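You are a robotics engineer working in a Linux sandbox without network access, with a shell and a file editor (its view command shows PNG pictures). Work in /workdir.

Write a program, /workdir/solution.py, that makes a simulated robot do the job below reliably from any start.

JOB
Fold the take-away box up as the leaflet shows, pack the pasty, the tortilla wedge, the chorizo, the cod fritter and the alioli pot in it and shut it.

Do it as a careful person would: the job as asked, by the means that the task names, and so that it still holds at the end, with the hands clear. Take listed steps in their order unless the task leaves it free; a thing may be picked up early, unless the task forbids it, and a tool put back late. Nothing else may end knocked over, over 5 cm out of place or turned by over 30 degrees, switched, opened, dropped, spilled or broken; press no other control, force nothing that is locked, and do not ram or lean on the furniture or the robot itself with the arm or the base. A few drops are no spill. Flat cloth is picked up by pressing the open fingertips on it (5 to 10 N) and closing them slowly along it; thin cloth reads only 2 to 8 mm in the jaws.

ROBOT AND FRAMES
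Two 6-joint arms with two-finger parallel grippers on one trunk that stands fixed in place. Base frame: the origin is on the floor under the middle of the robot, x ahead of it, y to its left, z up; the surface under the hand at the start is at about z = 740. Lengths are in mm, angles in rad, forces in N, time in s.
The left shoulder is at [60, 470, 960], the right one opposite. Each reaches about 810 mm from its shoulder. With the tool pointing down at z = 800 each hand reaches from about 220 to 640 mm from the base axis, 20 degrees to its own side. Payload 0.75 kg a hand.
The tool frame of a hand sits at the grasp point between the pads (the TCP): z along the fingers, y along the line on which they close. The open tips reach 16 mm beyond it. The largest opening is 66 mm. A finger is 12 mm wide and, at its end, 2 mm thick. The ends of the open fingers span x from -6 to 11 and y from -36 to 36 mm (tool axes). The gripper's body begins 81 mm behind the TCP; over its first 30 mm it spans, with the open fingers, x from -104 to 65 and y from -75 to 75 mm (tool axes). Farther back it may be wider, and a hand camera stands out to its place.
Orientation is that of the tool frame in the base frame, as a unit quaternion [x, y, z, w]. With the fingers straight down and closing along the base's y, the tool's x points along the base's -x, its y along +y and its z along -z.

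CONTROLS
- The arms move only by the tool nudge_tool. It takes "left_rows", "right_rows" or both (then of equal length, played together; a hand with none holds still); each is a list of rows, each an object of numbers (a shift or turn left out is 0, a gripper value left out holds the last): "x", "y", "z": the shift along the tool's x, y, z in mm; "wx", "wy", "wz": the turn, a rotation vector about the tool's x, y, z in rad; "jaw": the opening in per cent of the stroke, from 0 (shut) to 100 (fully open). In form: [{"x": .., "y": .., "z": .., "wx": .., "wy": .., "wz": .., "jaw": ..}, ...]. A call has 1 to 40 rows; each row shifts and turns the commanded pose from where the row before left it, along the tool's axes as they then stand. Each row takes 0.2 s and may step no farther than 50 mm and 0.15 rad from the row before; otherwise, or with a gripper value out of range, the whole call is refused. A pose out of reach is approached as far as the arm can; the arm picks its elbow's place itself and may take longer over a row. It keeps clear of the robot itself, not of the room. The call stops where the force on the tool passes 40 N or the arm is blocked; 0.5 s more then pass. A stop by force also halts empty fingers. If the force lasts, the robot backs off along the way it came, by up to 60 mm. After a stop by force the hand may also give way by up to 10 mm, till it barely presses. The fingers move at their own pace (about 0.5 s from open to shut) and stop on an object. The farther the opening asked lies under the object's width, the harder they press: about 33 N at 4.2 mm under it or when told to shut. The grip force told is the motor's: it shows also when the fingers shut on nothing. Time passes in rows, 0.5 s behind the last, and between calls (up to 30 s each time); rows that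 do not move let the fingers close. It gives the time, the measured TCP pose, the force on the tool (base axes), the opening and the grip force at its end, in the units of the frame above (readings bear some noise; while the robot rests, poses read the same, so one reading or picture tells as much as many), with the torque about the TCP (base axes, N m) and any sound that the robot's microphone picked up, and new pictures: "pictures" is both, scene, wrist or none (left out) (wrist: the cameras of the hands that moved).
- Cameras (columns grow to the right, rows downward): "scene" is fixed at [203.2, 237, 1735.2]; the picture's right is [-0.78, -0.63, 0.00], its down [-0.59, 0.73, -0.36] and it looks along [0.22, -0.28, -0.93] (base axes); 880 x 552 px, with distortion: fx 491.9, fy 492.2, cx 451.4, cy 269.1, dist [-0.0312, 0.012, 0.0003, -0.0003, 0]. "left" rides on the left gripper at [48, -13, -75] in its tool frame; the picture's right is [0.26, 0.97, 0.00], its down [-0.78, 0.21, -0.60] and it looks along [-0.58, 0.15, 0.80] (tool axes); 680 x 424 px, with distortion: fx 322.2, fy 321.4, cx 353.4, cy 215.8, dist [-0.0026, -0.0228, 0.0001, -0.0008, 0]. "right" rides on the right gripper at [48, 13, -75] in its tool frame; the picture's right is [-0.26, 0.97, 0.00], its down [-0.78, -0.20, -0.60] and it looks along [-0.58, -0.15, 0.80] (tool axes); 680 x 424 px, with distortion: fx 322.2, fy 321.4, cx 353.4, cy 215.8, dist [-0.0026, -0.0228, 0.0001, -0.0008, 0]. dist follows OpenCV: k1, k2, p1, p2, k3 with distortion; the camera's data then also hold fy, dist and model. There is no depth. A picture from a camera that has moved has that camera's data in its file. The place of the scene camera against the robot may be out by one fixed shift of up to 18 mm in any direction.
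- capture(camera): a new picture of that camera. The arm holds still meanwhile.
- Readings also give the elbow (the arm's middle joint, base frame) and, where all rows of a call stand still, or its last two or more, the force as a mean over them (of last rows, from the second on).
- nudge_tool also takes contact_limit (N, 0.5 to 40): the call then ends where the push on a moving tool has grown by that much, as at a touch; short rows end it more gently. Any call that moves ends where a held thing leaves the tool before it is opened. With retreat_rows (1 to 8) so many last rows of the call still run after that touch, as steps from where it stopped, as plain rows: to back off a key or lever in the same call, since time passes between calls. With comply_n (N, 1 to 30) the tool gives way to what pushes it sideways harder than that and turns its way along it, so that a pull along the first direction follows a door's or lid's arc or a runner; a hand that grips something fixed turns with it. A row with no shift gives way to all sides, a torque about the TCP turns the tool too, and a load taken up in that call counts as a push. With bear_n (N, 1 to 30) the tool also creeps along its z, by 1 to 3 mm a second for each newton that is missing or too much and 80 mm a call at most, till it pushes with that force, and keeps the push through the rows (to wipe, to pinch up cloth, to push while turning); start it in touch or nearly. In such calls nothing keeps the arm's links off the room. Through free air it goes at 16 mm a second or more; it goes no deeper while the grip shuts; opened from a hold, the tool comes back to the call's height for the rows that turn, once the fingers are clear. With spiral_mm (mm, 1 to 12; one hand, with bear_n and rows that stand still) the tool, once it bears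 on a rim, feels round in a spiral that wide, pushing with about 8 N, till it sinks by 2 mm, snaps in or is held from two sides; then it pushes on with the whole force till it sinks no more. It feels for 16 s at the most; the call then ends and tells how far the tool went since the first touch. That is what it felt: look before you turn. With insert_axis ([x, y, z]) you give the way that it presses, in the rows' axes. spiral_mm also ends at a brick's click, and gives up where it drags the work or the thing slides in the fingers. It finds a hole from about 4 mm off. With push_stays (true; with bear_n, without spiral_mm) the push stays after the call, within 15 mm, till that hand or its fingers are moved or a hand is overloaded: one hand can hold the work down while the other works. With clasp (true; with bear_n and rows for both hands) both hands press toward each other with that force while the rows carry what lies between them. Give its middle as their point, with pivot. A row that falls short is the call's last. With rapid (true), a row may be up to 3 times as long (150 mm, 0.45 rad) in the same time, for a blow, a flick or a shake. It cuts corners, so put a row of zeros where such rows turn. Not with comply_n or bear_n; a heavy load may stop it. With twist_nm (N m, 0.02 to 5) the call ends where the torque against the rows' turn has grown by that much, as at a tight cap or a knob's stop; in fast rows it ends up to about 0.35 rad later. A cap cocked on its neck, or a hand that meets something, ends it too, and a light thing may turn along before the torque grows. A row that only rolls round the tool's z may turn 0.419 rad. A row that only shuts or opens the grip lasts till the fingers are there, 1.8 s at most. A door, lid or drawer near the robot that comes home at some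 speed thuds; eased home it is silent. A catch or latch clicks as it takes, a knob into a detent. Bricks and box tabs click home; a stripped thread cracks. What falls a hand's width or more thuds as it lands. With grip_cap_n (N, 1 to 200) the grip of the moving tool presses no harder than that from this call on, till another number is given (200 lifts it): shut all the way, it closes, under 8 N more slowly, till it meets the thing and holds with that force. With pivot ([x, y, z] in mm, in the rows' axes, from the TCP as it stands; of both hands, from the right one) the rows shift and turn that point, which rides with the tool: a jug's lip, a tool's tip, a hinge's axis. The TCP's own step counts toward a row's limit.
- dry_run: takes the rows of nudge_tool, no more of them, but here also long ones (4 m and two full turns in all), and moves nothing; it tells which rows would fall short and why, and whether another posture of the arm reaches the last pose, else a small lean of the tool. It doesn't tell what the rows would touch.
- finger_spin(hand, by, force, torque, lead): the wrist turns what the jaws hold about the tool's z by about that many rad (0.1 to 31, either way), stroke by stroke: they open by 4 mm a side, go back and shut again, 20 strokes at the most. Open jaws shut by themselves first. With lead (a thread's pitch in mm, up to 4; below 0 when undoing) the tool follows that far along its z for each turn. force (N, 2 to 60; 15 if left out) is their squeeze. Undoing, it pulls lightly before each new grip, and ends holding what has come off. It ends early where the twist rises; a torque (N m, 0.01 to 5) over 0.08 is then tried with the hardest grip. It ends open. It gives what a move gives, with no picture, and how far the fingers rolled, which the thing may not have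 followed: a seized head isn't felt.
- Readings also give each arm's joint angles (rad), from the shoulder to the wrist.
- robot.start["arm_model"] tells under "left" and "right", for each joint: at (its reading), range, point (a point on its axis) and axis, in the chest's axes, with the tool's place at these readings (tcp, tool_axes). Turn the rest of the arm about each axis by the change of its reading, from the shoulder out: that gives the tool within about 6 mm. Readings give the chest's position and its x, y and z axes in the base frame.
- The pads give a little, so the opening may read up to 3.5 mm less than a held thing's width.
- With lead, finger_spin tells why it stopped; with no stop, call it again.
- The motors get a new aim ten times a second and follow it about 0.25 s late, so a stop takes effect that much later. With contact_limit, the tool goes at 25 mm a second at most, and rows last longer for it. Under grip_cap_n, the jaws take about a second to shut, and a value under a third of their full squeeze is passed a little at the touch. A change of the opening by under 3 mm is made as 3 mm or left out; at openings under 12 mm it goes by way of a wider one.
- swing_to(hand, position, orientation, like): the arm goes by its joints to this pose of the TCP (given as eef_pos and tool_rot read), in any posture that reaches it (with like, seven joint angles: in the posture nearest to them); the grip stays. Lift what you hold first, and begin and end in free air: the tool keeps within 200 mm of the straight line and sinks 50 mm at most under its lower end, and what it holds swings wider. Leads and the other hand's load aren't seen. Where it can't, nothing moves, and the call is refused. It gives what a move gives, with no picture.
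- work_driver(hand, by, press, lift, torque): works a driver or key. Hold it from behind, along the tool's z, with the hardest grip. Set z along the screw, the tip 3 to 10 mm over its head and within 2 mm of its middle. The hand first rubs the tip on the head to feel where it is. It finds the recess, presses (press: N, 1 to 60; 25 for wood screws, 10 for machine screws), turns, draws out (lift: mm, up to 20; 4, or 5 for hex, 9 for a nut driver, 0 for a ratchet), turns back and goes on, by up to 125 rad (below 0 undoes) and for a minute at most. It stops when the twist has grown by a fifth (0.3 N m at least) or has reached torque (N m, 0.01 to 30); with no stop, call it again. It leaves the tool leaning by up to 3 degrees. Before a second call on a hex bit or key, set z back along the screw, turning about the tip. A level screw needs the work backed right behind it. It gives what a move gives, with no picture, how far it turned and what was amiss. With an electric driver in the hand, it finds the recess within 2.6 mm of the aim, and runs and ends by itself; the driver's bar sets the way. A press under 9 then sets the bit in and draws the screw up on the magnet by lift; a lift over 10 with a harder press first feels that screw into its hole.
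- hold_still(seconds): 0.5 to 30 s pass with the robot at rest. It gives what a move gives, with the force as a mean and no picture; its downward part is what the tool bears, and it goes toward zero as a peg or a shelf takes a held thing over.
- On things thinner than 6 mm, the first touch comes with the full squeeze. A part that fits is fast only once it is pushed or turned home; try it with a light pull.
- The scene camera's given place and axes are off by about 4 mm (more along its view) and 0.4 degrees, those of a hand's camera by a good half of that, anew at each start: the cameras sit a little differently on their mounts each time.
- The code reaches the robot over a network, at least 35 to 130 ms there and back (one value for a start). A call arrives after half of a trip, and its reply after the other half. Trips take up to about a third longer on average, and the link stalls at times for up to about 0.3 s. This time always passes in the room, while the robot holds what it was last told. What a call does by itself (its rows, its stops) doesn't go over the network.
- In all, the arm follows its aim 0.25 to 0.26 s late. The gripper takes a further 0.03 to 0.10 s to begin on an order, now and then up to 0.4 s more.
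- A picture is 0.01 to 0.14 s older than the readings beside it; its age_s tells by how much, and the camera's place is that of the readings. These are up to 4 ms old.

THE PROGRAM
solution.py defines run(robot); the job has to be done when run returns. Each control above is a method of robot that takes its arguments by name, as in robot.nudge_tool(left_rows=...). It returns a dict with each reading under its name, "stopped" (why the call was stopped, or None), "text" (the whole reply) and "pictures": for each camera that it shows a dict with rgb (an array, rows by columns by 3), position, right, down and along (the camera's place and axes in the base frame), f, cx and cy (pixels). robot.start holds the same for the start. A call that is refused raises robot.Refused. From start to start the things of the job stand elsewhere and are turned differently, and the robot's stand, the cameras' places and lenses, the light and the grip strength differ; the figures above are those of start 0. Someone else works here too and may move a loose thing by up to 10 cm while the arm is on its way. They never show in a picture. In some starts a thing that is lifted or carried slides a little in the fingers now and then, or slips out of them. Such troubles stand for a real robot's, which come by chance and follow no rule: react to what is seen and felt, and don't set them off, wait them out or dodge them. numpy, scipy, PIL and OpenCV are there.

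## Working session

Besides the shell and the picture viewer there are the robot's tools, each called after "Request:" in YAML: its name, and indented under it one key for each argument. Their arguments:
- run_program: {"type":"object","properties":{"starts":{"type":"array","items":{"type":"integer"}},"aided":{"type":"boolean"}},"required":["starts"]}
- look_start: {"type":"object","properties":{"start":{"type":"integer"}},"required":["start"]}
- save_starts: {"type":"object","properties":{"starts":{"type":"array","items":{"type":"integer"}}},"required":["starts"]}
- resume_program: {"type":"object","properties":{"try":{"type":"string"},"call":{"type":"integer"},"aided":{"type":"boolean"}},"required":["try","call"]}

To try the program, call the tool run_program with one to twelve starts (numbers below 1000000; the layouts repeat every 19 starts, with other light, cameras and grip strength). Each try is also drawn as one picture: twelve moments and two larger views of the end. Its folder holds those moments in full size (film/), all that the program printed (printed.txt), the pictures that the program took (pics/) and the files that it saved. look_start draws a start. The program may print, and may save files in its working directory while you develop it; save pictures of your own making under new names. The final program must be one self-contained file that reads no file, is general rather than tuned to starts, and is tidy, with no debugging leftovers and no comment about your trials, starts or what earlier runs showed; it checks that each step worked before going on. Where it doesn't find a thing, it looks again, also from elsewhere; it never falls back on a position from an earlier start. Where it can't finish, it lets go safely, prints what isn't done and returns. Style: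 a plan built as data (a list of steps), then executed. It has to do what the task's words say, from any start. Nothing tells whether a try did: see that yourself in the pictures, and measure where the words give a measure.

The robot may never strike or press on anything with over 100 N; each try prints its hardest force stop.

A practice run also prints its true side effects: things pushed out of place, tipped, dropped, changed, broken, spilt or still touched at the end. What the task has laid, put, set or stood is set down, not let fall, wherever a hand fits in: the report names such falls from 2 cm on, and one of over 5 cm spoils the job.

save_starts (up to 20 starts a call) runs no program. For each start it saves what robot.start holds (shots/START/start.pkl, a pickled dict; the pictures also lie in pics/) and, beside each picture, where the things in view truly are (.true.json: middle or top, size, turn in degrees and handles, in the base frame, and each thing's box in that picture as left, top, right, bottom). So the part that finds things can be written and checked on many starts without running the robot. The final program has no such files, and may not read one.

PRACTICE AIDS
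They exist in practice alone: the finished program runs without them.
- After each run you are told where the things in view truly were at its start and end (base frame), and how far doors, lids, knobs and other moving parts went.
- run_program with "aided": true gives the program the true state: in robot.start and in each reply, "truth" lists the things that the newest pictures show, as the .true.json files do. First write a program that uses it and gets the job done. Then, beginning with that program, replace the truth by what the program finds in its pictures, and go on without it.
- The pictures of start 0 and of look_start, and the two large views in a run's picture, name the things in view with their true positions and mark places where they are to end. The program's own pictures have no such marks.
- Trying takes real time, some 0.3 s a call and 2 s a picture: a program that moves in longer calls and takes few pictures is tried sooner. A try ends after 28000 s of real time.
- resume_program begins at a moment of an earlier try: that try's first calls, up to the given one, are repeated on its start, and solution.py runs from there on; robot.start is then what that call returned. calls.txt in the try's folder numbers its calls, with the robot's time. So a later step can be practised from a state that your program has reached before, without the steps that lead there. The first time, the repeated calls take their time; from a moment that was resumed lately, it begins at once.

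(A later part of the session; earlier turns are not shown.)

```bash
cd /workdir && cat dev/arm.py dev/ctl.py dev/box.py
```

```text
"""Folds the take-away box, packs the five foods in it and shuts it."""
import copy
import itertools
import re
from typing import Callable, NamedTuple

import cv2
import numpy as np
from scipy.ndimage import map_coordinates
from scipy.optimize import least_squares
from scipy.spatial.transform import Rotation

# ---------------------------------------------------------------- geometry

EX, EY, EZ = np.eye(3)
TABLE = 740.0
rad = np.radians


class Trouble(Exception):
    """A step can't be done."""


def vec(*v):
    return np.array(v, float)


def unit(v):
    return np.asarray(v, float) / np.linalg.norm(v)


def turn(v):
    return cv2.Rodrigues(np.asarray(v, float))[0]


def turn_vector(R):
    return Rotation.from_matrix(R).as_rotvec()


def rx(a):
    c, s = np.cos(a), np.sin(a)
    return np.array([[1, 0, 0], [0, c, -s], [0, s, c]])


def ry(a):
    c, s = np.cos(a), np.sin(a)
    return np.array([[c, 0, s], [0, 1, 0], [-s, 0, c]])


def rz(a):
    c, s = np.cos(a), np.sin(a)
    return np.array([[c, -s, 0], [s, c, 0], [0, 0, 1]])


def wrap(a):
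    return (a + np.pi) % (2 * np.pi) - np.pi


def block_distance(points, low, high):
    return np.linalg.norm(np.maximum(np.maximum(low - points, points - high), 0), axis=-1)


def axes(z, y):
    """Tool axes with the fingers along z, closing as nearly along y as may be."""
    z = unit(z)
    y = unit(np.asarray(y, float) - z * np.dot(y, z))
    return np.stack([np.cross(y, z), y, z], 1)


def hand(closing, lean=0.0, toward=0.0):
    """Tool axes, in degrees: pointing down and closing along one bearing, then pointed toward another."""
    upright = axes(-EZ, rz(rad(closing)) @ EX)
    return turn(-(rz(rad(toward)) @ EY) * rad(lean)) @ upright


def camera_place(picture):
    """The place and axes (right, down, along) that are given with a picture."""
    u, _, v = np.linalg.svd(np.transpose([picture["right"], picture["down"], picture["along"]]))
    return vec(*picture["position"]), u @ v


# ---------------------------------------------------------------- the arms

JOINT_RANGE = np.array([[-3.054, 3.054], [-1.815, 1.2217], [0.035, 3.107],
                        [-3.054, 3.054], [-1.8326, 2.199], [-3.054, 3.054]])
UPPER_ARM, FOREARM, WRIST_TO_TCP = vec(59.55, 0, 300), 300.0, 199.7
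COMPLIANCE = vec(7.6, 3.2, 3.0, 14, 4.5, 30) / 1000  # rad per N m
OPEN = 66.0


def fingertip(finger, gap):
    """Middle of a fingertip's inner edge in the tool frame; finger is -1, 1, or 0 for the point between."""
    return vec(4.2, finger * max(gap / 2 - 0.4, 0), 16)


def hand_balls(gap):
    """Balls that enclose the hand, in the tool frame: middle and radius."""
    fingers = [(x, side * (gap / 2 + y), z, r) for side in (-1, 1)
               for x, y, z, r in ((4, 2, 11, 6), (4, 5, -4, 11), (2, 9, -26, 17), (0, 12, -55, 23))]
    body = [(0, y, -103, 30) for y in (-48, 0, 48)] + [(48, y, -80, 22) for y in (-15, 15)]
    return np.array(fingers + body + [(-45, 0, -108, 30), (-78, 0, -108, 28), (0, 0, -150, 40)], float)


class Pose(NamedTuple):
    """A point of the tool (local) is to be at this point, with these axes and this opening, and to push so hard."""
    point: np.ndarray
    axes: np.ndarray
    local: np.ndarray = fingertip(0, 0)
    gap: float = None
    push: np.ndarray = np.zeros(3)


class Arm:
    """One arm: its kinematics, how it differs from its readings, and how it trails its command."""

    def __init__(self, side, reply):
        self.side = side
        model = reply["arm_model"][side]
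        self.shoulder = vec(*model["point"][1]) + np.round(reply["chest position"], -1)
        self.signs = vec(-1, 1, 1, -1, 1, -1) if side == "left" else np.ones(6)
        self.errors = np.zeros(15)  # joint offsets, shift of the base, shift and turn of the camera
        self.read(reply)
        self.take_command(self.q)
        (p, R), (lens, view) = self.forward(self.q), camera_place(reply["pictures"][side])
        self.mount = R.T @ (lens - p), R.T @ view

    def read(self, reply):
        self.gap = reply[self.side + "_finger_gap"]
        self.force = vec(*reply[self.side + "_wrist_force"])
        R = Rotation.from_quat(reply[self.side + "_tool_rot"]).as_matrix()
        listed = vec(*reply[self.side + "_joint angles"])[[0, 1, 3, 4, 5, 6]] * self.signs
        q = self.inverse(vec(*reply[self.side + "_eef_pos"]), R, listed[4] < 0)
        self.q = q if q is not None and np.abs(q - listed).max() < 0.03 else listed

    def chain(self, q):
        """Points on the six axes, their directions, and the tool's pose."""
        waist = rz(q[0])
        upper = waist @ ry(q[1])
        fore = upper @ ry(q[2])
        rolled = fore @ rz(q[3])
        R = rolled @ ry(q[4]) @ rz(q[5])
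        elbow = self.shoulder + upper @ UPPER_ARM
        wrist = elbow + fore[:, 2] * FOREARM
        points = [self.shoulder, self.shoulder, elbow, wrist, wrist, wrist]
        directions = [EZ, waist[:, 1], waist[:, 1], fore[:, 2], rolled[:, 1], R[:, 2]]
        return points, directions, wrist + R[:, 2] * WRIST_TO_TCP, R

    def forward(self, q):
        return self.chain(q)[2:]

    def inverse(self, p, R, flipped=False):
        w = p - R[:, 2] * WRIST_TO_TCP - self.shoulder
        length, crook = np.linalg.norm(UPPER_ARM), np.arctan2(UPPER_ARM[0], UPPER_ARM[2])
        cosine = (w @ w - length ** 2 - FOREARM ** 2) / (2 * length * FOREARM)
        if abs(cosine) > 1:
            return None
        bend = np.arccos(cosine)
        q0 = np.arctan2(w[1], w[0])
        q1 = (np.arctan2(np.hypot(w[0], w[1]), w[2]) - crook
              - np.arctan2(FOREARM * np.sin(bend), length + FOREARM * cosine))
        M = (rz(q0) @ ry(q1 + bend + crook)).T @ R
        q3, q4, q5 = np.arctan2(M[1, 2], M[0, 2]), np.arccos(np.clip(M[2, 2], -1, 1)), np.arctan2(M[2, 1], -M[2, 0])
        if flipped:
            q3, q4, q5 = wrap(q3 + np.pi), -q4, wrap(q5 + np.pi)
        return vec(q0, q1, bend + crook, q3, q4, q5)

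    def pose(self, q=None, errors=None):
        """Where the tool truly is at these readings."""
        e = self.errors if errors is None else errors
        p, R = self.forward((self.q if q is None else q) + e[:6])
        return p + e[6:9], R

    def lens(self, errors=None):
        """Where the hand's camera truly sits in the tool frame."""
        e = self.errors if errors is None else errors
        return self.mount[0] + e[9:12], turn(e[12:15]) @ self.mount[1]

    def camera(self, q=None, errors=None):
        (p, R), (lens, view) = self.pose(q, errors), self.lens(errors)
        return p + R @ lens, R @ view

    def point(self, local):
        p, R = self.pose()
        return p + R @ local

    def balls(self, q, gap):
        points, _, p, R = self.chain(q + self.errors[:6])
        local = hand_balls(gap)
        middles = np.vstack([p + local[:, :3] @ R.T, np.linspace(points[3], points[2], 5)])
        return middles + self.errors[6:9], np.r_[local[:, 3], [40] * 5]

    def solve(self, p, R):
        """The readings that put the tool truly there, or None where the joints can't do it."""
        q = self.inverse(p - self.errors[6:9], R)
        if q is None:
            return None
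        q = q - self.errors[:6]
        inside = np.minimum(q - JOINT_RANGE[:, 0], JOINT_RANGE[:, 1] - q).min() > 0.04
        return q if inside and q[2] > 0.35 and q[4] > 0.12 else None

    def reach(self, p, R):
        q = self.solve(p, R)
        if q is None:
            raise Trouble(f"the {self.side} hand can't reach {np.round(p)}")
        return q

    def posture(self, pose):
        return self.solve(pose.point - pose.axes @ pose.local, pose.axes)

    def lag(self, q):
        """Reading minus command, per joint, while it turns forward and while it turns backward."""
        points, directions, _, R = self.chain(q)
        elbow, wrist = points[2], points[3]
        masses = [(0.79, 0.3 * self.shoulder + 0.7 * elbow), (0.73, 0.37 * elbow + 0.63 * wrist),
                  (0.72, wrist + 91 * R[:, 2] - 12 * R[:, 0])]
        out = np.cross(directions[1], EZ)
        shoulder = sum(m * (c - self.shoulder) @ out for m, c in masses) * 9.81e-3
        bend = sum(m * (c - elbow) @ out for m, c in masses[1:]) * 9.81e-3
        roll = 0.08 * np.cross(masses[2][1] - wrist, -EZ) @ directions[3]
        return (vec(-3, 1.5 + 0.5 * shoulder, -4 + bend, roll - 3, -3.8, -2.5) / 1000,
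                vec(3, 4 + 4.25 * shoulder, -1.2 + 5.9 * max(bend, 0), roll + 3, 3.8, 2.5) / 1000)

    def strain(self, q, point, push):
        """How far the joints give when the tool pushes at this point."""
        points, directions = self.chain(q)[:2]
        return COMPLIANCE * [d @ np.cross(point - a, push) / 1000 for a, d in zip(points, directions)]

    def plan(self, q, point=None, push=np.zeros(3)):
        """The joint command under which the soft joints run on to these readings and push so hard."""
        strained = q if point is None else q + self.strain(q, point, push)
        self.heading = np.clip(self.heading + (strained - self.strained) / 0.003, 0, 1)
        self.aim, self.strained, self.pushed_at, self.push = q, strained, point, push
        ahead, behind = self.lag(strained)
        return strained - behind + self.heading * (behind - ahead)

    def take_command(self, q):
        """Notes a joint command that was reached by other means than a known path."""
        ahead, behind = self.lag(q)
        self.command, self.aim, self.strained, self.pushed_at, self.push = q, self.q, self.q, None, np.zeros(3)
        self.heading = np.clip((behind - (self.q - q)) / (behind - ahead), 0, 1)

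    def step(self, command):
        """The shift and turn from the present command to this one, in the tool's axes."""
        (p, R), (P, Q) = self.forward(self.command), self.forward(command)
        return R.T @ (P - p), turn_vector(R.T @ Q)

    def row(self, command, gap):
        row = dict(zip(("x", "y", "z", "wx", "wy", "wz"), map(float, np.concatenate(self.step(command)))))
        if gap is not None:
            row["jaw"] = float(np.clip(gap / OPEN * 100, 0, 100))
        self.command = command
        return row


STAND = vec(-400, -900, 0), vec(170, 900, 833)
FOOD_TOP = TABLE + 37


class Rig:
    """The robot: moves its arms and takes its pictures."""

    def __init__(self, robot):
        self.robot = robot
        self.arms = {side: Arm(side, robot.start) for side in ("left", "right")}
        self.left, self.right = self.arms.values()
        self.reply, self.clicks = robot.start, 0
        self.far = 590.0  # the table is known to be free up to this x, and the leaflet behind it leans back
        self.tray = -80.0  # the food stands to the right of this y

    def call(self, name, **arguments):
        self.reply = getattr(self.robot, name)(**arguments)
        self.clicks += str(self.reply.get("heard")).count("click")
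        for arm in self.arms.values():
            arm.read(self.reply)
        return self.reply

    def anchor(self, arm):
        """Gives the arm an absolute command where it stands, so that the rows have a known origin."""
        q = arm.q - sum(arm.lag(arm.q)) / 2
        p, R = arm.forward(q)
        like = np.insert(q * arm.signs, 2, 0.0)
        self.call("swing_to", hand=arm.side, position=p.tolist(), like=like.tolist(),
                  orientation=Rotation.from_matrix(R).as_quat().tolist())
        arm.take_command(q)

    def play(self, paths, loose=False, **options):
        """Runs each arm along its path of (joint readings, point that pushes, push, opening).

        With loose, it is no mishap that the card slips from between the fingers.
        """
        first, last = 0, len(next(iter(paths.values())))
        while first < last:
            rows, marks = {arm: [] for arm in paths}, []
            while first < last and len(marks) < 37:
                commands = {arm: arm.plan(*path[first][:3]) for arm, path in paths.items()}
                sizes = [np.linalg.norm(arm.step(command), axis=1) / (47, 0.14) for arm, command in commands.items()]
                count = int(np.max(sizes)) + 1
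                for arm, command in commands.items():
                    rows[arm] += [arm.row(q, paths[arm][first][3]) for q in np.linspace(arm.command, command, count + 1)[1:]]
                marks += [first] * count
                first += 1
            reply = self.call("nudge_tool", **{arm.side + "_rows": rows[arm] for arm in paths}, **options)
            stop = reply["stopped"] or next((reply[key] for key in reply if "out of reach" in key), None)
            if not stop:
                continue
            idle = {arm: [(arm.aim, arm.pushed_at, arm.push, None)] * 2 for arm in self.arms.values() if arm not in paths}
            for arm in self.arms.values():  # a stop drops the commands of both arms
                self.anchor(arm)
            if idle:
                self.play(idle, loose=True)
            if not (loose and "left the tool" in stop):
                raise Trouble(stop)
            row = re.search(r"row (\d+)", stop)
            first = marks[min(int(row[1]), len(marks)) - 1 if row else 0]

    def together(self, moves, step=20.0, **options):
        """Moves each tool straight through its poses, in step with the other."""
        paths = {arm: [] for arm in moves}
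        now = {arm: (*arm.pose(arm.aim), arm.push) for arm in moves}
        for poses in zip(*moves.values()):
            count = 1
            for (p, R, before), (target, Q, local, _, push) in zip(now.values(), poses):
                count = max(count, np.linalg.norm(target - p - R @ local) / step, np.linalg.norm(push - before) / 7,
                            np.linalg.norm(turn_vector(R.T @ Q)) * max(150 / step, 9))
            count = int(np.ceil(count))
            for arm, (target, Q, local, gap, push) in zip(moves, poses):
                p, R, before = now[arm]
                start, swing = p + R @ local, turn_vector(R.T @ Q)
                for t in np.arange(1, count + 1) / count:
                    S, point, force = R @ turn(swing * t), start + (target - start) * t, before + (push - before) * t
                    q = arm.reach(point - S @ local, S)
                    paths[arm].append((q, point, force, gap))
                now[arm] = target - Q @ local, Q, push
        self.play(paths, **options)

    def line(self, arm, poses, **options):
        self.together({arm: poses}, **options)

    def clearance(self, arm, gap, box, fingers=True):
        """A function that tells, for a list of postures, how far the arm keeps from all that is known to be there."""
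        other = self.right if arm is self.left else self.left
        middles, radii = other.balls(other.q, other.gap)
        card = box.distances() if box else None

        def measure(postures):
            points, sizes = map(np.concatenate, zip(*(arm.balls(q, gap) for q in postures)))
            behind = np.maximum(self.far - points[:, 0] + 0.36 * (points[:, 2] - TABLE), self.tray - points[:, 1])
            rooms = [points[:, 2] - TABLE, behind * 0.94,
                     block_distance(points, *STAND), block_distance(points, vec(200, -450, 0), vec(700, self.tray, FOOD_TOP)),
                     (np.linalg.norm(points[:, None] - middles, axis=2) - radii).min(1),
                     block_distance(points, arm.shoulder - 130 * EZ, arm.shoulder + 30 * EZ) - 100]
            room = np.min(rooms + ([card(points)] if card else []), 0) - sizes
            return room.reshape(len(postures), -1)[:, 0 if fingers else 8:].min(1)

        return measure

    def ease(self, arm, poses):
        """How far these poses keep from the arm's limits and from obstacles: 1 is ample, and under 0 won't do."""
        path = [arm.posture(pose) for pose in poses]
        if any(q is None for q in path):
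            return -np.inf
        q = np.array(path)
        limits = np.minimum(q - JOINT_RANGE[:, 0], JOINT_RANGE[:, 1] - q).min()
        return min(limits / 0.2, (q[:, 2].min() - 0.35) / 0.2, (q[:, 4].min() - 0.15) / 0.3,
                   (0.8 - np.abs(np.diff(q, axis=0)).max(initial=0)) / 0.3, self.clearance(arm, 30, None, False)(q).min() / 20)

    def travel(self, arm, pose, box):
        """Goes through free air, joint by joint evenly, and by way of other postures where something is in the way."""
        start, goal = arm.aim, arm.reach(pose.point - pose.axes @ pose.local, pose.axes)
        measure = self.clearance(arm, max(arm.gap, pose.gap or 0), box)
        ends = measure([start, goal])

        def postures(vias):
            corners, path = [start, *vias, goal], []
            for a, b in zip(corners, corners[1:]):
                count = int(np.ceil(max(np.abs(b - a)[:3].sum() / 0.07, np.abs(b - a)[3:].sum() / 0.1, 1)))
                path += list(np.linspace(a, b, count + 1)[1:])
            return path

        def shortfall(path):
            rows = np.arange(1, len(path) + 1)
            wanted = np.minimum(np.minimum(ends[0] - 2 + 2 * rows, ends[1] - 2 + 2 * (len(path) - rows)), 35)
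            return (wanted - measure(path)).max()

        def drawn(q):
            p, R = arm.pose(q)
            ways = [arm.solve(p + up * EZ - back * R[:, 2], R) for up, back in ((50, 0), (110, 0), (0, 60), (170, 0))]
            return [way for way in ways if way is not None] + [q - lift * vec(0, 1, 0, 0, 0, 0) for lift in (0.2, 0.4)]

        firsts, lasts = drawn(start), drawn(goal)
        routes = [[]] + [[q] for q in firsts + lasts] + [[a, b] for a in firsts for b in lasts]
        routes += [[a, (a + b) / 2 - vec(0, lift, 0, 0, 0, 0), b] for a in firsts for b in lasts for lift in (0.25, 0.5)]
        best, least = None, np.inf
        for path in sorted(map(postures, routes), key=len):
            short = shortfall(path) if np.min(path, 0)[1] > -1.2 else np.inf
            if short < least:
                best, least = path, short
            if least <= 0:
                break
        if least > 25:
            raise Trouble(f"the {arm.side} hand finds no free way")
        self.play({arm: [(q, None, np.zeros(3), pose.gap) for q in best]})


# ---------------------------------------------------------------- the box

CARD = 3.0


def mirrored(half):
    return half + [(-x, y) for x, y in reversed(half)]


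def blank_panels():
    """Each panel of the flat blank: its parent, a point on its crease, the way out from there, and its outline.

    The origin is the middle of the floor; y points to the front wall and x to the far side.
    """
    panels = {
        "floor": (None, (0, 0), (0, 1), mirrored([(96.5, 101.5), (96.5, -101.5)])),
        "front": ("floor", (0, 101.5), (0, 1), mirrored([(97, 149.5), (97, 101.5)])),
        "rim": ("front", (0, 149.5), (0, 1), mirrored([(93, 156.3), (93, 149.5)])),
        "liner": ("rim", (0, 156.3), (0, 1),
                  mirrored([(37, 203), (38, 206), (70, 206), (71, 203), (91, 203), (93, 156.3)])),
        "back": ("floor", (0, -101.5), (0, -1), mirrored([(96.5, -101.5), (96.5, -149.5)])),
        "lid": ("back", (0, -149.5), (0, -1), mirrored([(92, -149.5), (92, -342.5)])),
        "flap": ("lid", (0, -342.5), (0, -1), mirrored([(89, -342.5), (76, -382.5)])),
    }
    paired = {
        "side": ("floor", (96.5, 0), (1, 0), [(96.5, 100), (144.5, 100), (144.5, -100), (96.5, -100)]),
        "front ear": ("side", (121, 98), (0, 1), [(99, 158), (133, 158), (143, 138), (143, 98), (99, 98)]),
        "back ear": ("side", (121, -98), (0, -1), [(99, -98), (143, -98), (143, -134), (133, -154), (99, -154)]),
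        "wing": ("lid", (92, -255), (1, 0),
                 [(92, -154), (105, -160.5), (116, -171), (132, -198), (132, -321), (92, -337)]),
    }
    for where, sign in (("near ", -1), ("far ", 1)):
        for name, (parent, point, out, outline) in paired.items():
            flip = vec(sign, 1)
            panels[where + name] = (where + parent if parent in paired else parent, flip * point, flip * out,
                                    (flip * outline)[::sign])
    return {name: (parent, vec(*point, CARD / 2), vec(*out, 0), np.array(outline, float))
            for name, (parent, point, out, outline) in panels.items()}


PANELS = blank_panels()


class Box:
    """Where the floor of the box is, and how far each crease is folded, in degrees."""

    def __init__(self, p, R, folds=None):
        self.p, self.R, self.folds = p, R, dict(folds or {})
        self.frames = {"floor": (p, R)}

    @property
    def yaw(self):
        return np.degrees(np.arctan2(self.R[1, 0], self.R[0, 0]))

    def lying(self, x, y, yaw):
        return Box(vec(x, y, TABLE), rz(rad(yaw)), self.folds)

    def folded(self, folds):
        return Box(self.p, self.R, {**self.folds, **folds})

    def tipped(self, point, axis, angle):
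        """The box turned as a whole about a line of its own."""
        R = self.R @ turn(axis * rad(angle))
        return Box(self.p + (self.R - R) @ point, R, self.folds)

    def frame(self, panel="floor"):
        """The shift and turn that take this panel from the flat drawing to its place."""
        if panel not in self.frames:
            parent, point, out, _ = PANELS[panel]
            p, R = self.frame(parent)
            fold = turn(vec(out[1], -out[0], 0) * rad(self.folds.get(panel, 0)))
            self.frames[panel] = p + R @ (point - fold @ point), R @ fold
        return self.frames[panel]

    def place(self, point, panel="floor"):
        p, R = self.frame(panel)
        return p + np.asarray(point, float) @ R.T

    def distances(self, but=None):
        """A function that tells how far points are from the card, one panel left out if need be."""
        slabs = [(*self.frame(name), outline.min(0), outline.max(0)) for name, (*_, outline) in PANELS.items() if name != but]

        def measure(points):
            nearest = np.full(len(points), np.inf)
            for p, R, low, high in slabs:
                local = (points - p) @ R
                nearest = np.minimum(nearest, block_distance(local, np.r_[low, 0], np.r_[high, CARD]))
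            return nearest

        return measure
```

```bash
cd /workdir && cat dev/see.py dev/bench.py
```

```text
# ---------------------------------------------------------------- seeing

def table_colour(picture):
    rgb = np.reshape(picture["rgb"], (-1, 3))
    return np.median(rgb[rgb[:, 2] >= np.percentile(rgb[:, 2], 94)], 0)


class View:
    """A picture, sorted into card and table, and the true place of its camera; white is how that camera shows the table."""

    def __init__(self, picture, place, white):
        self.place = place
        self.focal, self.centre = vec(picture["f"], picture.get("fy", picture["f"])), vec(picture["cx"], picture["cy"])
        self.distortion = picture.get("dist", np.zeros(5))
        rgb = cv2.GaussianBlur(np.asarray(picture["rgb"], np.float32), (0, 0), 0.7)
        self.colour = rgb / np.float32(white * max(table_colour(picture)[2] / white[2], 0.75))
        smooth = cv2.GaussianBlur(self.colour, (0, 0), 1.0)
        self.light = smooth.mean(2)
        self.tint = (smooth[..., 0] - smooth[..., 2]) / (smooth.sum(2) + 0.03)
        card = (self.tint > 0.07) & (self.tint < 0.3) & (self.light > 0.16)
        self.kind = card * np.float32(1) - ((self.tint < 0.055) & (self.light > 0.45))  # card 1, table -1, else 0

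    def moved(self, place):
        view = copy.copy(self)
        view.place = place
        return view

    def project(self, points):
        """The pixels of these points; those that lie far out of view are drawn in toward it."""
        local = (points - self.place[0]) @ self.place[1]
        xy = local[..., :2] / np.maximum(local[..., 2:], 10)
        r2 = np.minimum((xy ** 2).sum(-1, keepdims=True), 2.0)
        k1, k2, p1, p2, k3 = self.distortion
        skew = 2 * (xy @ vec(p2, p1))[..., None] * xy + r2 * vec(p2, p1)
        return (xy * (1 + r2 * (k1 + r2 * (k2 + r2 * k3))) + skew) * self.focal + self.centre

    def ground(self, pixels, height):
        """The points at this height that these pixels show."""
        matrix = np.array([[self.focal[0], 0, self.centre[0]], [0, self.focal[1], self.centre[1]], [0, 0, 1]])
        xy = cv2.undistortPoints(np.reshape(pixels, (-1, 1, 2)).astype(float), matrix, vec(*self.distortion))[:, 0]
        rays = np.c_[xy, np.ones(len(xy))] @ self.place[1].T
        return self.place[0] + rays * (height - self.place[0][2]) / rays[:, 2:]


def sample(image, pixels):
    return map_coordinates(image, [pixels[..., 1], pixels[..., 0]], order=1)


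def rim_points():
    """Points round each panel of the flat blank, on both faces: the panel's number, the point, and its edge's way."""
    found = []
    for number, (*_, outline) in enumerate(PANELS.values()):
        for a, b in zip(outline, np.roll(outline, -1, 0)):
            length = np.linalg.norm(b - a)
            way = (b - a) / max(length, 1)
            found += [[number, *(a + way * t), 0, *way, 0] for t in np.arange(4, length - 3, 6)]
    found = np.array(found)
    return np.tile(found[:, 0].astype(int), 2), np.vstack([found[:, 1:4], found[:, 1:4] + CARD * EZ]), np.tile(found[:, 4:], (2, 1))


RIM_PANEL, RIM_POINT, RIM_WAY = rim_points()


def rim_places(box, which, along=0.0):
    shifts, turns = map(np.array, zip(*map(box.frame, PANELS)))
    panels = RIM_PANEL[which]
    return shifts[panels] + np.einsum("nij,nj->ni", turns[panels], RIM_POINT[which] + along * RIM_WAY[which])


class Edges(NamedTuple):
    """Rim points of the box, their pixels in a picture, and the outward normals there."""
    which: np.ndarray
    pixels: np.ndarray
    normals: np.ndarray

    def misfit(self, view, box):
        return ((view.project(rim_places(box, self.which)) - self.pixels) * self.normals).sum(1)


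def silhouette(view, box):
    mask = np.zeros(view.kind.shape, np.float32)
    for name, (*_, corners) in PANELS.items():
        for z in (0, CARD):
            pixels = view.project(box.place(np.c_[corners, np.full(len(corners), z)], name))
            cv2.fillPoly(mask, [np.round(np.clip(pixels, -3000, 3000) * 8).astype(np.int32)], 1, shift=3)
    return mask


def outline(view, box):
    """Where the box ought to stand out against its background."""
    mask = silhouette(view, box)
    which = np.arange(len(RIM_PANEL))
    pixels = view.project(rim_places(box, which))
    ways = view.project(rim_places(box, which, 1.0)) - pixels
    normals = ways[:, ::-1] * (1, -1) / (np.linalg.norm(ways, axis=1)[:, None] + 1e-9)
    normals *= np.where(sample(mask, pixels + 5 * normals) > sample(mask, pixels - 5 * normals), -1, 1)[:, None]
    outermost = ((pixels - np.roll(pixels, len(pixels) // 2, 0)) * normals).sum(1) >= 0
    free = sum(sample(mask, pixels + k * normals) for k in (2.5, 5, 8)) < 0.2
    framed = ((pixels > 6) & (pixels < np.subtract(mask.shape[::-1], 7))).all(1)
    keep = outermost & free & framed & (sample(mask, pixels - 4 * normals) > 0.9)
    return Edges(which[keep], pixels[keep], normals[keep])


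def strongest_step(score, pixels, normals, reach):
    """For profiles taken every half pixel along the normals: which have a peak, and at which pixel."""
    offsets = np.arange(-reach, reach + 0.1, 0.5)
    k = np.clip((score * (1 - 0.6 * np.abs(offsets) / reach)).argmax(1), 1, len(offsets) - 2)
    before, peak, after = (score[np.arange(len(k)), k + d] for d in (-1, 0, 1))
    fine = np.clip(0.5 * (before - after) / np.minimum(before - 2 * peak + after, -1e-6), -1, 1)
    return np.minimum(before, after) > 0, pixels + normals * (offsets[k] + fine / 2)[:, None]


def profiles(image, pixels, normals, reach, shift):
    return sample(image, pixels[:, None] + normals[:, None] * (np.arange(-reach, reach + 0.1, 0.5) + shift)[:, None])


def find_edges(view, box, reach):
    """The steps from card to table that lie within reach of the box's outline, in pixels."""
    which, pixels, normals = outline(view, box)

    def along(image, shift):
        return profiles(image, pixels, normals, reach, shift)

    blue = view.colour[..., 2]
    step = along(blue, 0.7) - along(blue, -0.7) + along(view.tint, -1) - along(view.tint, 1)
    good, pixels = strongest_step(step * (along(view.kind, -3.5) > 0.5) * (along(view.kind, 3) < -0.5), pixels, normals, reach)
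    return Edges(which[good], pixels[good], normals[good])


def settle(residuals, x, spread, scale):
    """Robust least squares for values that are thought to lie within their spread of zero. Also gives their new spread."""
    for _ in range(4):
        r = residuals(x)
        slopes = np.transpose([residuals(x + d) - r for d in np.diag(spread) / 1000]) * 1000
        weights = 0.25 / (scale ** 2 + r ** 2)
        doubt = np.linalg.inv(slopes.T @ (slopes * weights[:, None]) + np.eye(len(x)))
        x = x - spread * (doubt @ (slopes.T @ (weights * r) + x / spread))
    return x, spread * np.sqrt(np.diag(doubt))


def align(state, spread, reaches):
    """Fits the values for which state gives the box and the views of it, from coarse to fine."""
    x = np.zeros(len(spread))
    for reach in reaches:
        box, views = state(x)
        found = [find_edges(view, box, reach) for view in views]

        def residuals(values):
            box, views = state(values)
            return np.concatenate([edges.misfit(view, box) for edges, view in zip(found, views)])

        x, left = settle(residuals, x, spread, reach / 6)
    return x, left, found


def agreement(view, box):
    """How many points of the outline the picture bears out, and how many it belies."""
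    _, pixels, normals = outline(view, box)
    inside, outside = sample(view.kind, pixels - 4 * normals), sample(view.kind, pixels + 4 * normals)
    return np.sum((inside > 0.5) & (outside < -0.5)), np.sum((inside < -0.5) | (outside > 0.5))


def search(views, box, reach, turns):
    """The box shifted within reach and turned to where its outline parts card from table best."""
    span = np.arange(-reach, reach + 1, 10.0)
    shifts = np.stack(np.meshgrid(span, span, [0.0]), -1).reshape(-1, 1, 3)
    scores = np.zeros((len(turns), len(shifts)))
    for view in views:
        which, pixels, normals = (values[::4] for values in outline(view, box))
        points = rim_places(box, which)
        depth = (points - view.place[0]) @ view.place[1][:, 2:]
        across = normals @ view.place[1][:, :2].T * (depth > 0)
        for k, angle in enumerate(turns):
            for side in (-1, 1):
                probes = box.p + (points + 9 * side * across - box.p) @ rz(rad(angle)).T
                scores[k] -= side * sample(view.kind, view.project(probes + shifts)).sum(1)
    k, i = np.unravel_index(scores.argmax(), scores.shape)
    return Box(box.p + shifts[i, 0], rz(rad(turns[k])) @ box.R, box.folds)


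def fit_box(views, box, loose):
    """The box as the views show it, and how unsure each fold still is; loose tells that of some folds beforehand."""
    names = [name for name in PANELS if name in box.folds or name in loose]

    def state(x):
        folds = {name: box.folds.get(name, 0) + change for name, change in zip(names, x[3:])}
        return Box(box.p + vec(x[0], x[1], 0), rz(rad(x[2])) @ box.R, folds), views

    x, left, _ = align(state, vec(12, 12, 4, *(loose.get(name, 2) for name in names)), (30, 18, 10, 5, 3))
    return state(x)[0], dict(zip(names, left[3:]))


def fit_camera(view, box, shift, swing):
    """The view with its camera put where the flat blank shows it to be, and the edges that show it."""
    p, R = view.place

    def state(x):
        return box, [view.moved((p + x[:3], turn(x[3:]) @ R))]

    x, _, (edges,) = align(state, np.repeat((shift, swing), 3), [r for r in (50, 35, 20, 10, 5, 3) if r <= swing * 1000 + 14])
    return state(x)[1][0], edges


def finger_rims():
    """Points on the edges of the open fingers that a hand's camera sees, with the edges' ways and the fingers' middles."""
    points, ways, middles = [], [], []
    for side in (-1, 1):
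        y = fingertip(1, OPEN)[1]
        for start, way, count in (((-0.6, y, 16), (-0.354, 0.096, -1), 16), ((-0.6, y, 16), (0.53, 0, 0), 8),
                                  ((8.9, y + 2.9, 16), (0.21, 0.4, -1), 16)):
            points += [(vec(*start) + 2 * k * vec(*way)) * (1, side, 1) for k in range(1, count + 1)]
            ways += [vec(*way) * (1, side, 1)] * count
            middles += [vec(3.5, side * y, 0)] * count
    return np.array(points), np.array(ways), np.array(middles)


def finger_misfit(arm, views):
    """A function that tells, for errors of the arm, how far the fingers would show from where they do."""
    points, ways, middles = finger_rims()
    light = np.mean([view.colour.mean(2) for view in views], 0)

    def misfit(errors):
        return ((views[0].moved(arm.lens(errors)).project(points) - found) * normals).sum(1)[good]

    errors = np.zeros(len(ARM_SPREAD))
    for reach in (16, 8, 3):
        view = views[0].moved(arm.lens(errors))
        pixels = view.project(points)
        normals = (view.project(points + ways) - pixels)[:, ::-1] * (1, -1)
        normals *= (np.sign(((pixels - view.project(middles)) * normals).sum(1)) / np.linalg.norm(normals, axis=1))[:, None]
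        step = profiles(light, pixels, normals, reach, 0.7) - profiles(light, pixels, normals, reach, -0.7)
        good, found = strongest_step(step * (step > 0.03) * (profiles(light, pixels, normals, reach, -3) < 0.3), pixels, normals, reach)
        errors = settle(misfit, errors, ARM_SPREAD, reach / 6)[0]
    return misfit


ARM_SPREAD = vec(0.02, 0.01, 0.01, 0.04, 0.04, 0.04, 6, 6, 6, 2.5, 2.5, 2.5, 0.004, 0.004, 0.004)


def fit_arm(arm, sights, box, unsure):
    """The arm's errors and the blank's place that explain the sights (readings, view, edges), and what they leave over."""
    fingers = finger_misfit(arm, [view for _, view, _ in sights])

    def blank(x):
        return Box(box.p + vec(x[-3], x[-2], 0), rz(rad(x[-1])) @ box.R)

    def outlines(x):
        return np.concatenate([edges.misfit(view.moved(arm.camera(q, x)), blank(x)) for q, view, edges in sights])

    x = np.r_[arm.errors, 0, 0, 0]
    for scale in (20, 4, 1.5):
        x = settle(lambda x: np.r_[outlines(x), fingers(x) * 2 * scale], x, np.r_[ARM_SPREAD, vec(15, 15, 1) * unsure], scale)[0]
    return x[:-3], blank(x), np.percentile(np.abs(outlines(x)), 75)


def mismatch(view, box):
    """The area, in square millimetres, in which the picture shows card for table or table for card."""
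    mask = silhouette(view, box)
    wrong = np.where(mask > 0, view.kind < -0.5, view.kind > 0.5).astype(np.uint8)
    scale = np.linalg.norm(box.p - view.place[0]) / view.focal[0]
    return cv2.erode(wrong, np.ones((3, 3), np.uint8)).sum() * scale ** 2


def scan_fold(views, box, panel):
    """The box with this crease at the angle that the views bear out best, or as it is if they bear that out as well."""

    def cost(shape):
        return sum(mismatch(view, shape) for view in views)

    best = min((box.folded({panel: angle}) for angle in range(0, 110, 8)), key=cost)
    note('scan', short(panel), best.folds[panel], round(cost(box) - cost(best)), end=';')
    return best if cost(best) < cost(box) - 200 else box


class Bench(Rig):
    """The robot with all that it has found out about the table and the box."""

    def __init__(self, robot):
        super().__init__(robot)
        self.scene = camera_place(robot.start["pictures"]["scene"])
        self.white = {camera: table_colour(picture) for camera, picture in robot.start["pictures"].items()}
        self.vantage = 330, 90, 90  # distance, bearing and slope from which the left hand looks at the box
        self.box = None
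        self.edge = None  # x of the table's near edge
        self.rest = None  # the pose in which the right hand holds the flap of the box as that lies flat
        self.foods = {}  # where each was last seen

    def views(self, arm, scene=True):
        pictures = self.call("nudge_tool", **{arm.side + "_rows": [{}]}, pictures="both" if scene else "wrist")["pictures"]
        places = {arm.side: arm.camera(), "scene": self.scene}
        return [View(pictures[camera], place, self.white[camera]) for camera, place in places.items() if camera in pictures]

    def viewpoints(self, arm, target, distance, bearing, slope, room=40):
        """The poses, with room around them, in which the hand's camera looks at the target from this side."""
        lens, view = arm.lens()
        along = -rz(rad(bearing)) @ vec(np.cos(rad(slope)), 0, np.sin(rad(slope)))
        poses = [Pose(target - distance * along, axes(along, rz(rad(roll)) @ EX) @ view.T, lens, OPEN) for roll in range(5, 360, 20)]
        measure = self.clearance(arm, OPEN, self.box)
        return [pose for pose in poses if self.ease(arm, [pose]) > 0.7 and measure([arm.posture(pose)])[0] > room]

    def watch(self, arm, target, distance, bearing, slope):
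        """Takes the hand's camera there, or as near as may be, with the picture's length along the table."""
        for more, aside, flatter in itertools.product((0, 40, -40), (0, 45, -45, 90, -90, 180), (0, 12, 24)):
            poses = self.viewpoints(arm, target, distance + more, bearing + aside, slope - flatter)
            if poses:
                pose = max(poses, key=lambda pose: abs((pose.axes @ arm.lens()[1])[1, 0])
                           - 0.2 * np.abs(arm.posture(pose) - arm.aim).max())
                return self.travel(arm, pose, self.box)
        raise Trouble(f"the {arm.side} hand finds no place to look from")

    def look(self, *changed, arm=None):
        """Measures the box anew; changed names the creases that may lie anywhere."""
        arm, loose = arm or self.left, dict.fromkeys(changed, 10)
        for distance, bearing, slope in (self.vantage, (380, 135, 65), (400, 70, 55)):
            self.watch(arm, (self.box.p + self.box.place((0, -246, 0), 'lid') / 2) / 1.5, distance, bearing, slope)
            views = self.views(arm)
            for lost in (False, True):
                box = search(views, self.box, 140, np.arange(-36, 37, 4)) if lost else self.box
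                box = fit_box(views, box, loose)[0]
                for panel in changed:
                    box = fit_box(views, scan_fold(views, box, panel), loose)[0]
                borne, belied = np.sum([agreement(view, box) for view in views], 0)
                report(self, box, borne, belied, views)
                if borne > 80 and belied < 0.12 * borne:
                    self.box = box
                    return box
        raise Trouble("the box can't be made out")


def table_edge(view):
    """The x at which the bright table begins."""
    xs = np.arange(130.0, 380, 2)
    points = np.stack(np.meshgrid(xs, np.arange(-200.0, 550, 10), [TABLE]), -1)[:, :, 0]
    profile = np.percentile(sample(view.light, view.project(points)), 75, axis=0)
    return xs[2 + np.argmax(profile[4:] - profile[:-4])]


def find_blank(bench):
    """Finds the flat blank in the scene picture, with the arms drawn aside if they hide too much of it."""
    picture = bench.robot.start["pictures"]["scene"]
    for arm in bench.arms.values():
        bench.anchor(arm)
    for arm in (bench.left, bench.right, None):
        view = View(picture, bench.scene, bench.white["scene"])
        box = search([view], Box(vec(470, 250, TABLE), np.eye(3)), 220, np.arange(-36, 37, 4))
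        box = fit_box([view], box, {})[0]
        borne, belied = agreement(view, box)
        if borne > 110 and belied < 0.1 * borne:
            bench.box, bench.edge = box, table_edge(view)
            bench.far = max(bench.far, box.p[0] + 175)
            return
        if arm:
            park(bench, arm)
            picture = bench.robot.capture(camera="scene")["pictures"]["scene"]
    raise Trouble("the blank is not to be seen")


def park(bench, arm):
    bench.travel(arm, Pose(vec(380, np.sign(arm.shoulder[1]) * 420, 960), hand(90), gap=OPEN), bench.box)


def gauge(bench, side, stretch, count):
    """Learns how the arm truly stands against its readings, from pictures of the flat blank in many postures."""
    arm, first = bench.arms[side], side == "left"
    if not first:
        bench.look()
    blank = bench.box
    poses = [pose for y, x in zip(np.linspace(*stretch, 4), (-50, 50, -50, 50))
             for distance, bearing, slope in [(270, 0, 90)] + [(210, b, s) for b in range(0, 360, 45) for s in (70, 48)]
             for pose in bench.viewpoints(arm, blank.place((x, y, 0)), distance, bearing, slope, room=60)]
    postures = np.array([arm.posture(pose) for pose in poses]) * (2, 1, 1, 1, 2, 0.7)
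    chosen = [int(np.argmax([pose.point[2] for pose in poses]))]
    while len(chosen) < count:
        apart = np.linalg.norm(postures[:, None] - postures[chosen], axis=2).min(1)
        chosen.append(int(np.argmax(apart - 0.4 * np.linalg.norm(postures - postures.mean(0), axis=1))))
    sights, misfit = [], np.inf
    for index in chosen[:1] + sorted(chosen[1:], key=lambda k: postures[k, 5]):
        bench.travel(arm, poses[index], bench.box)
        view, edges = fit_camera(bench.views(arm, scene=False)[0], bench.box, 12, 0.04)
        borne, belied = agreement(view, bench.box)
        note(f'{borne}/{belied}', end=' ')
        if borne > 40 and belied < 0.1 * borne:
            sights.append((arm.q, view, edges))
            arm.errors, bench.box, misfit = fit_arm(arm, sights, blank, 1 if first else 0.01)
    note('\n   misfit %.2f' % misfit, np.round(arm.errors[:6] * 1000), arm.errors[6:12])
    if len(sights) < 0.7 * count or misfit > 3:
        bench.box = blank
        bench.look()
        raise Trouble("the pictures don't agree")
    if first:
        park(bench, arm)
        bench.scene = fit_camera(bench.views(arm)[1], bench.box, 12, 0.007)[0].place
        bench.edge += bench.box.p[0] - blank.p[0]
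```

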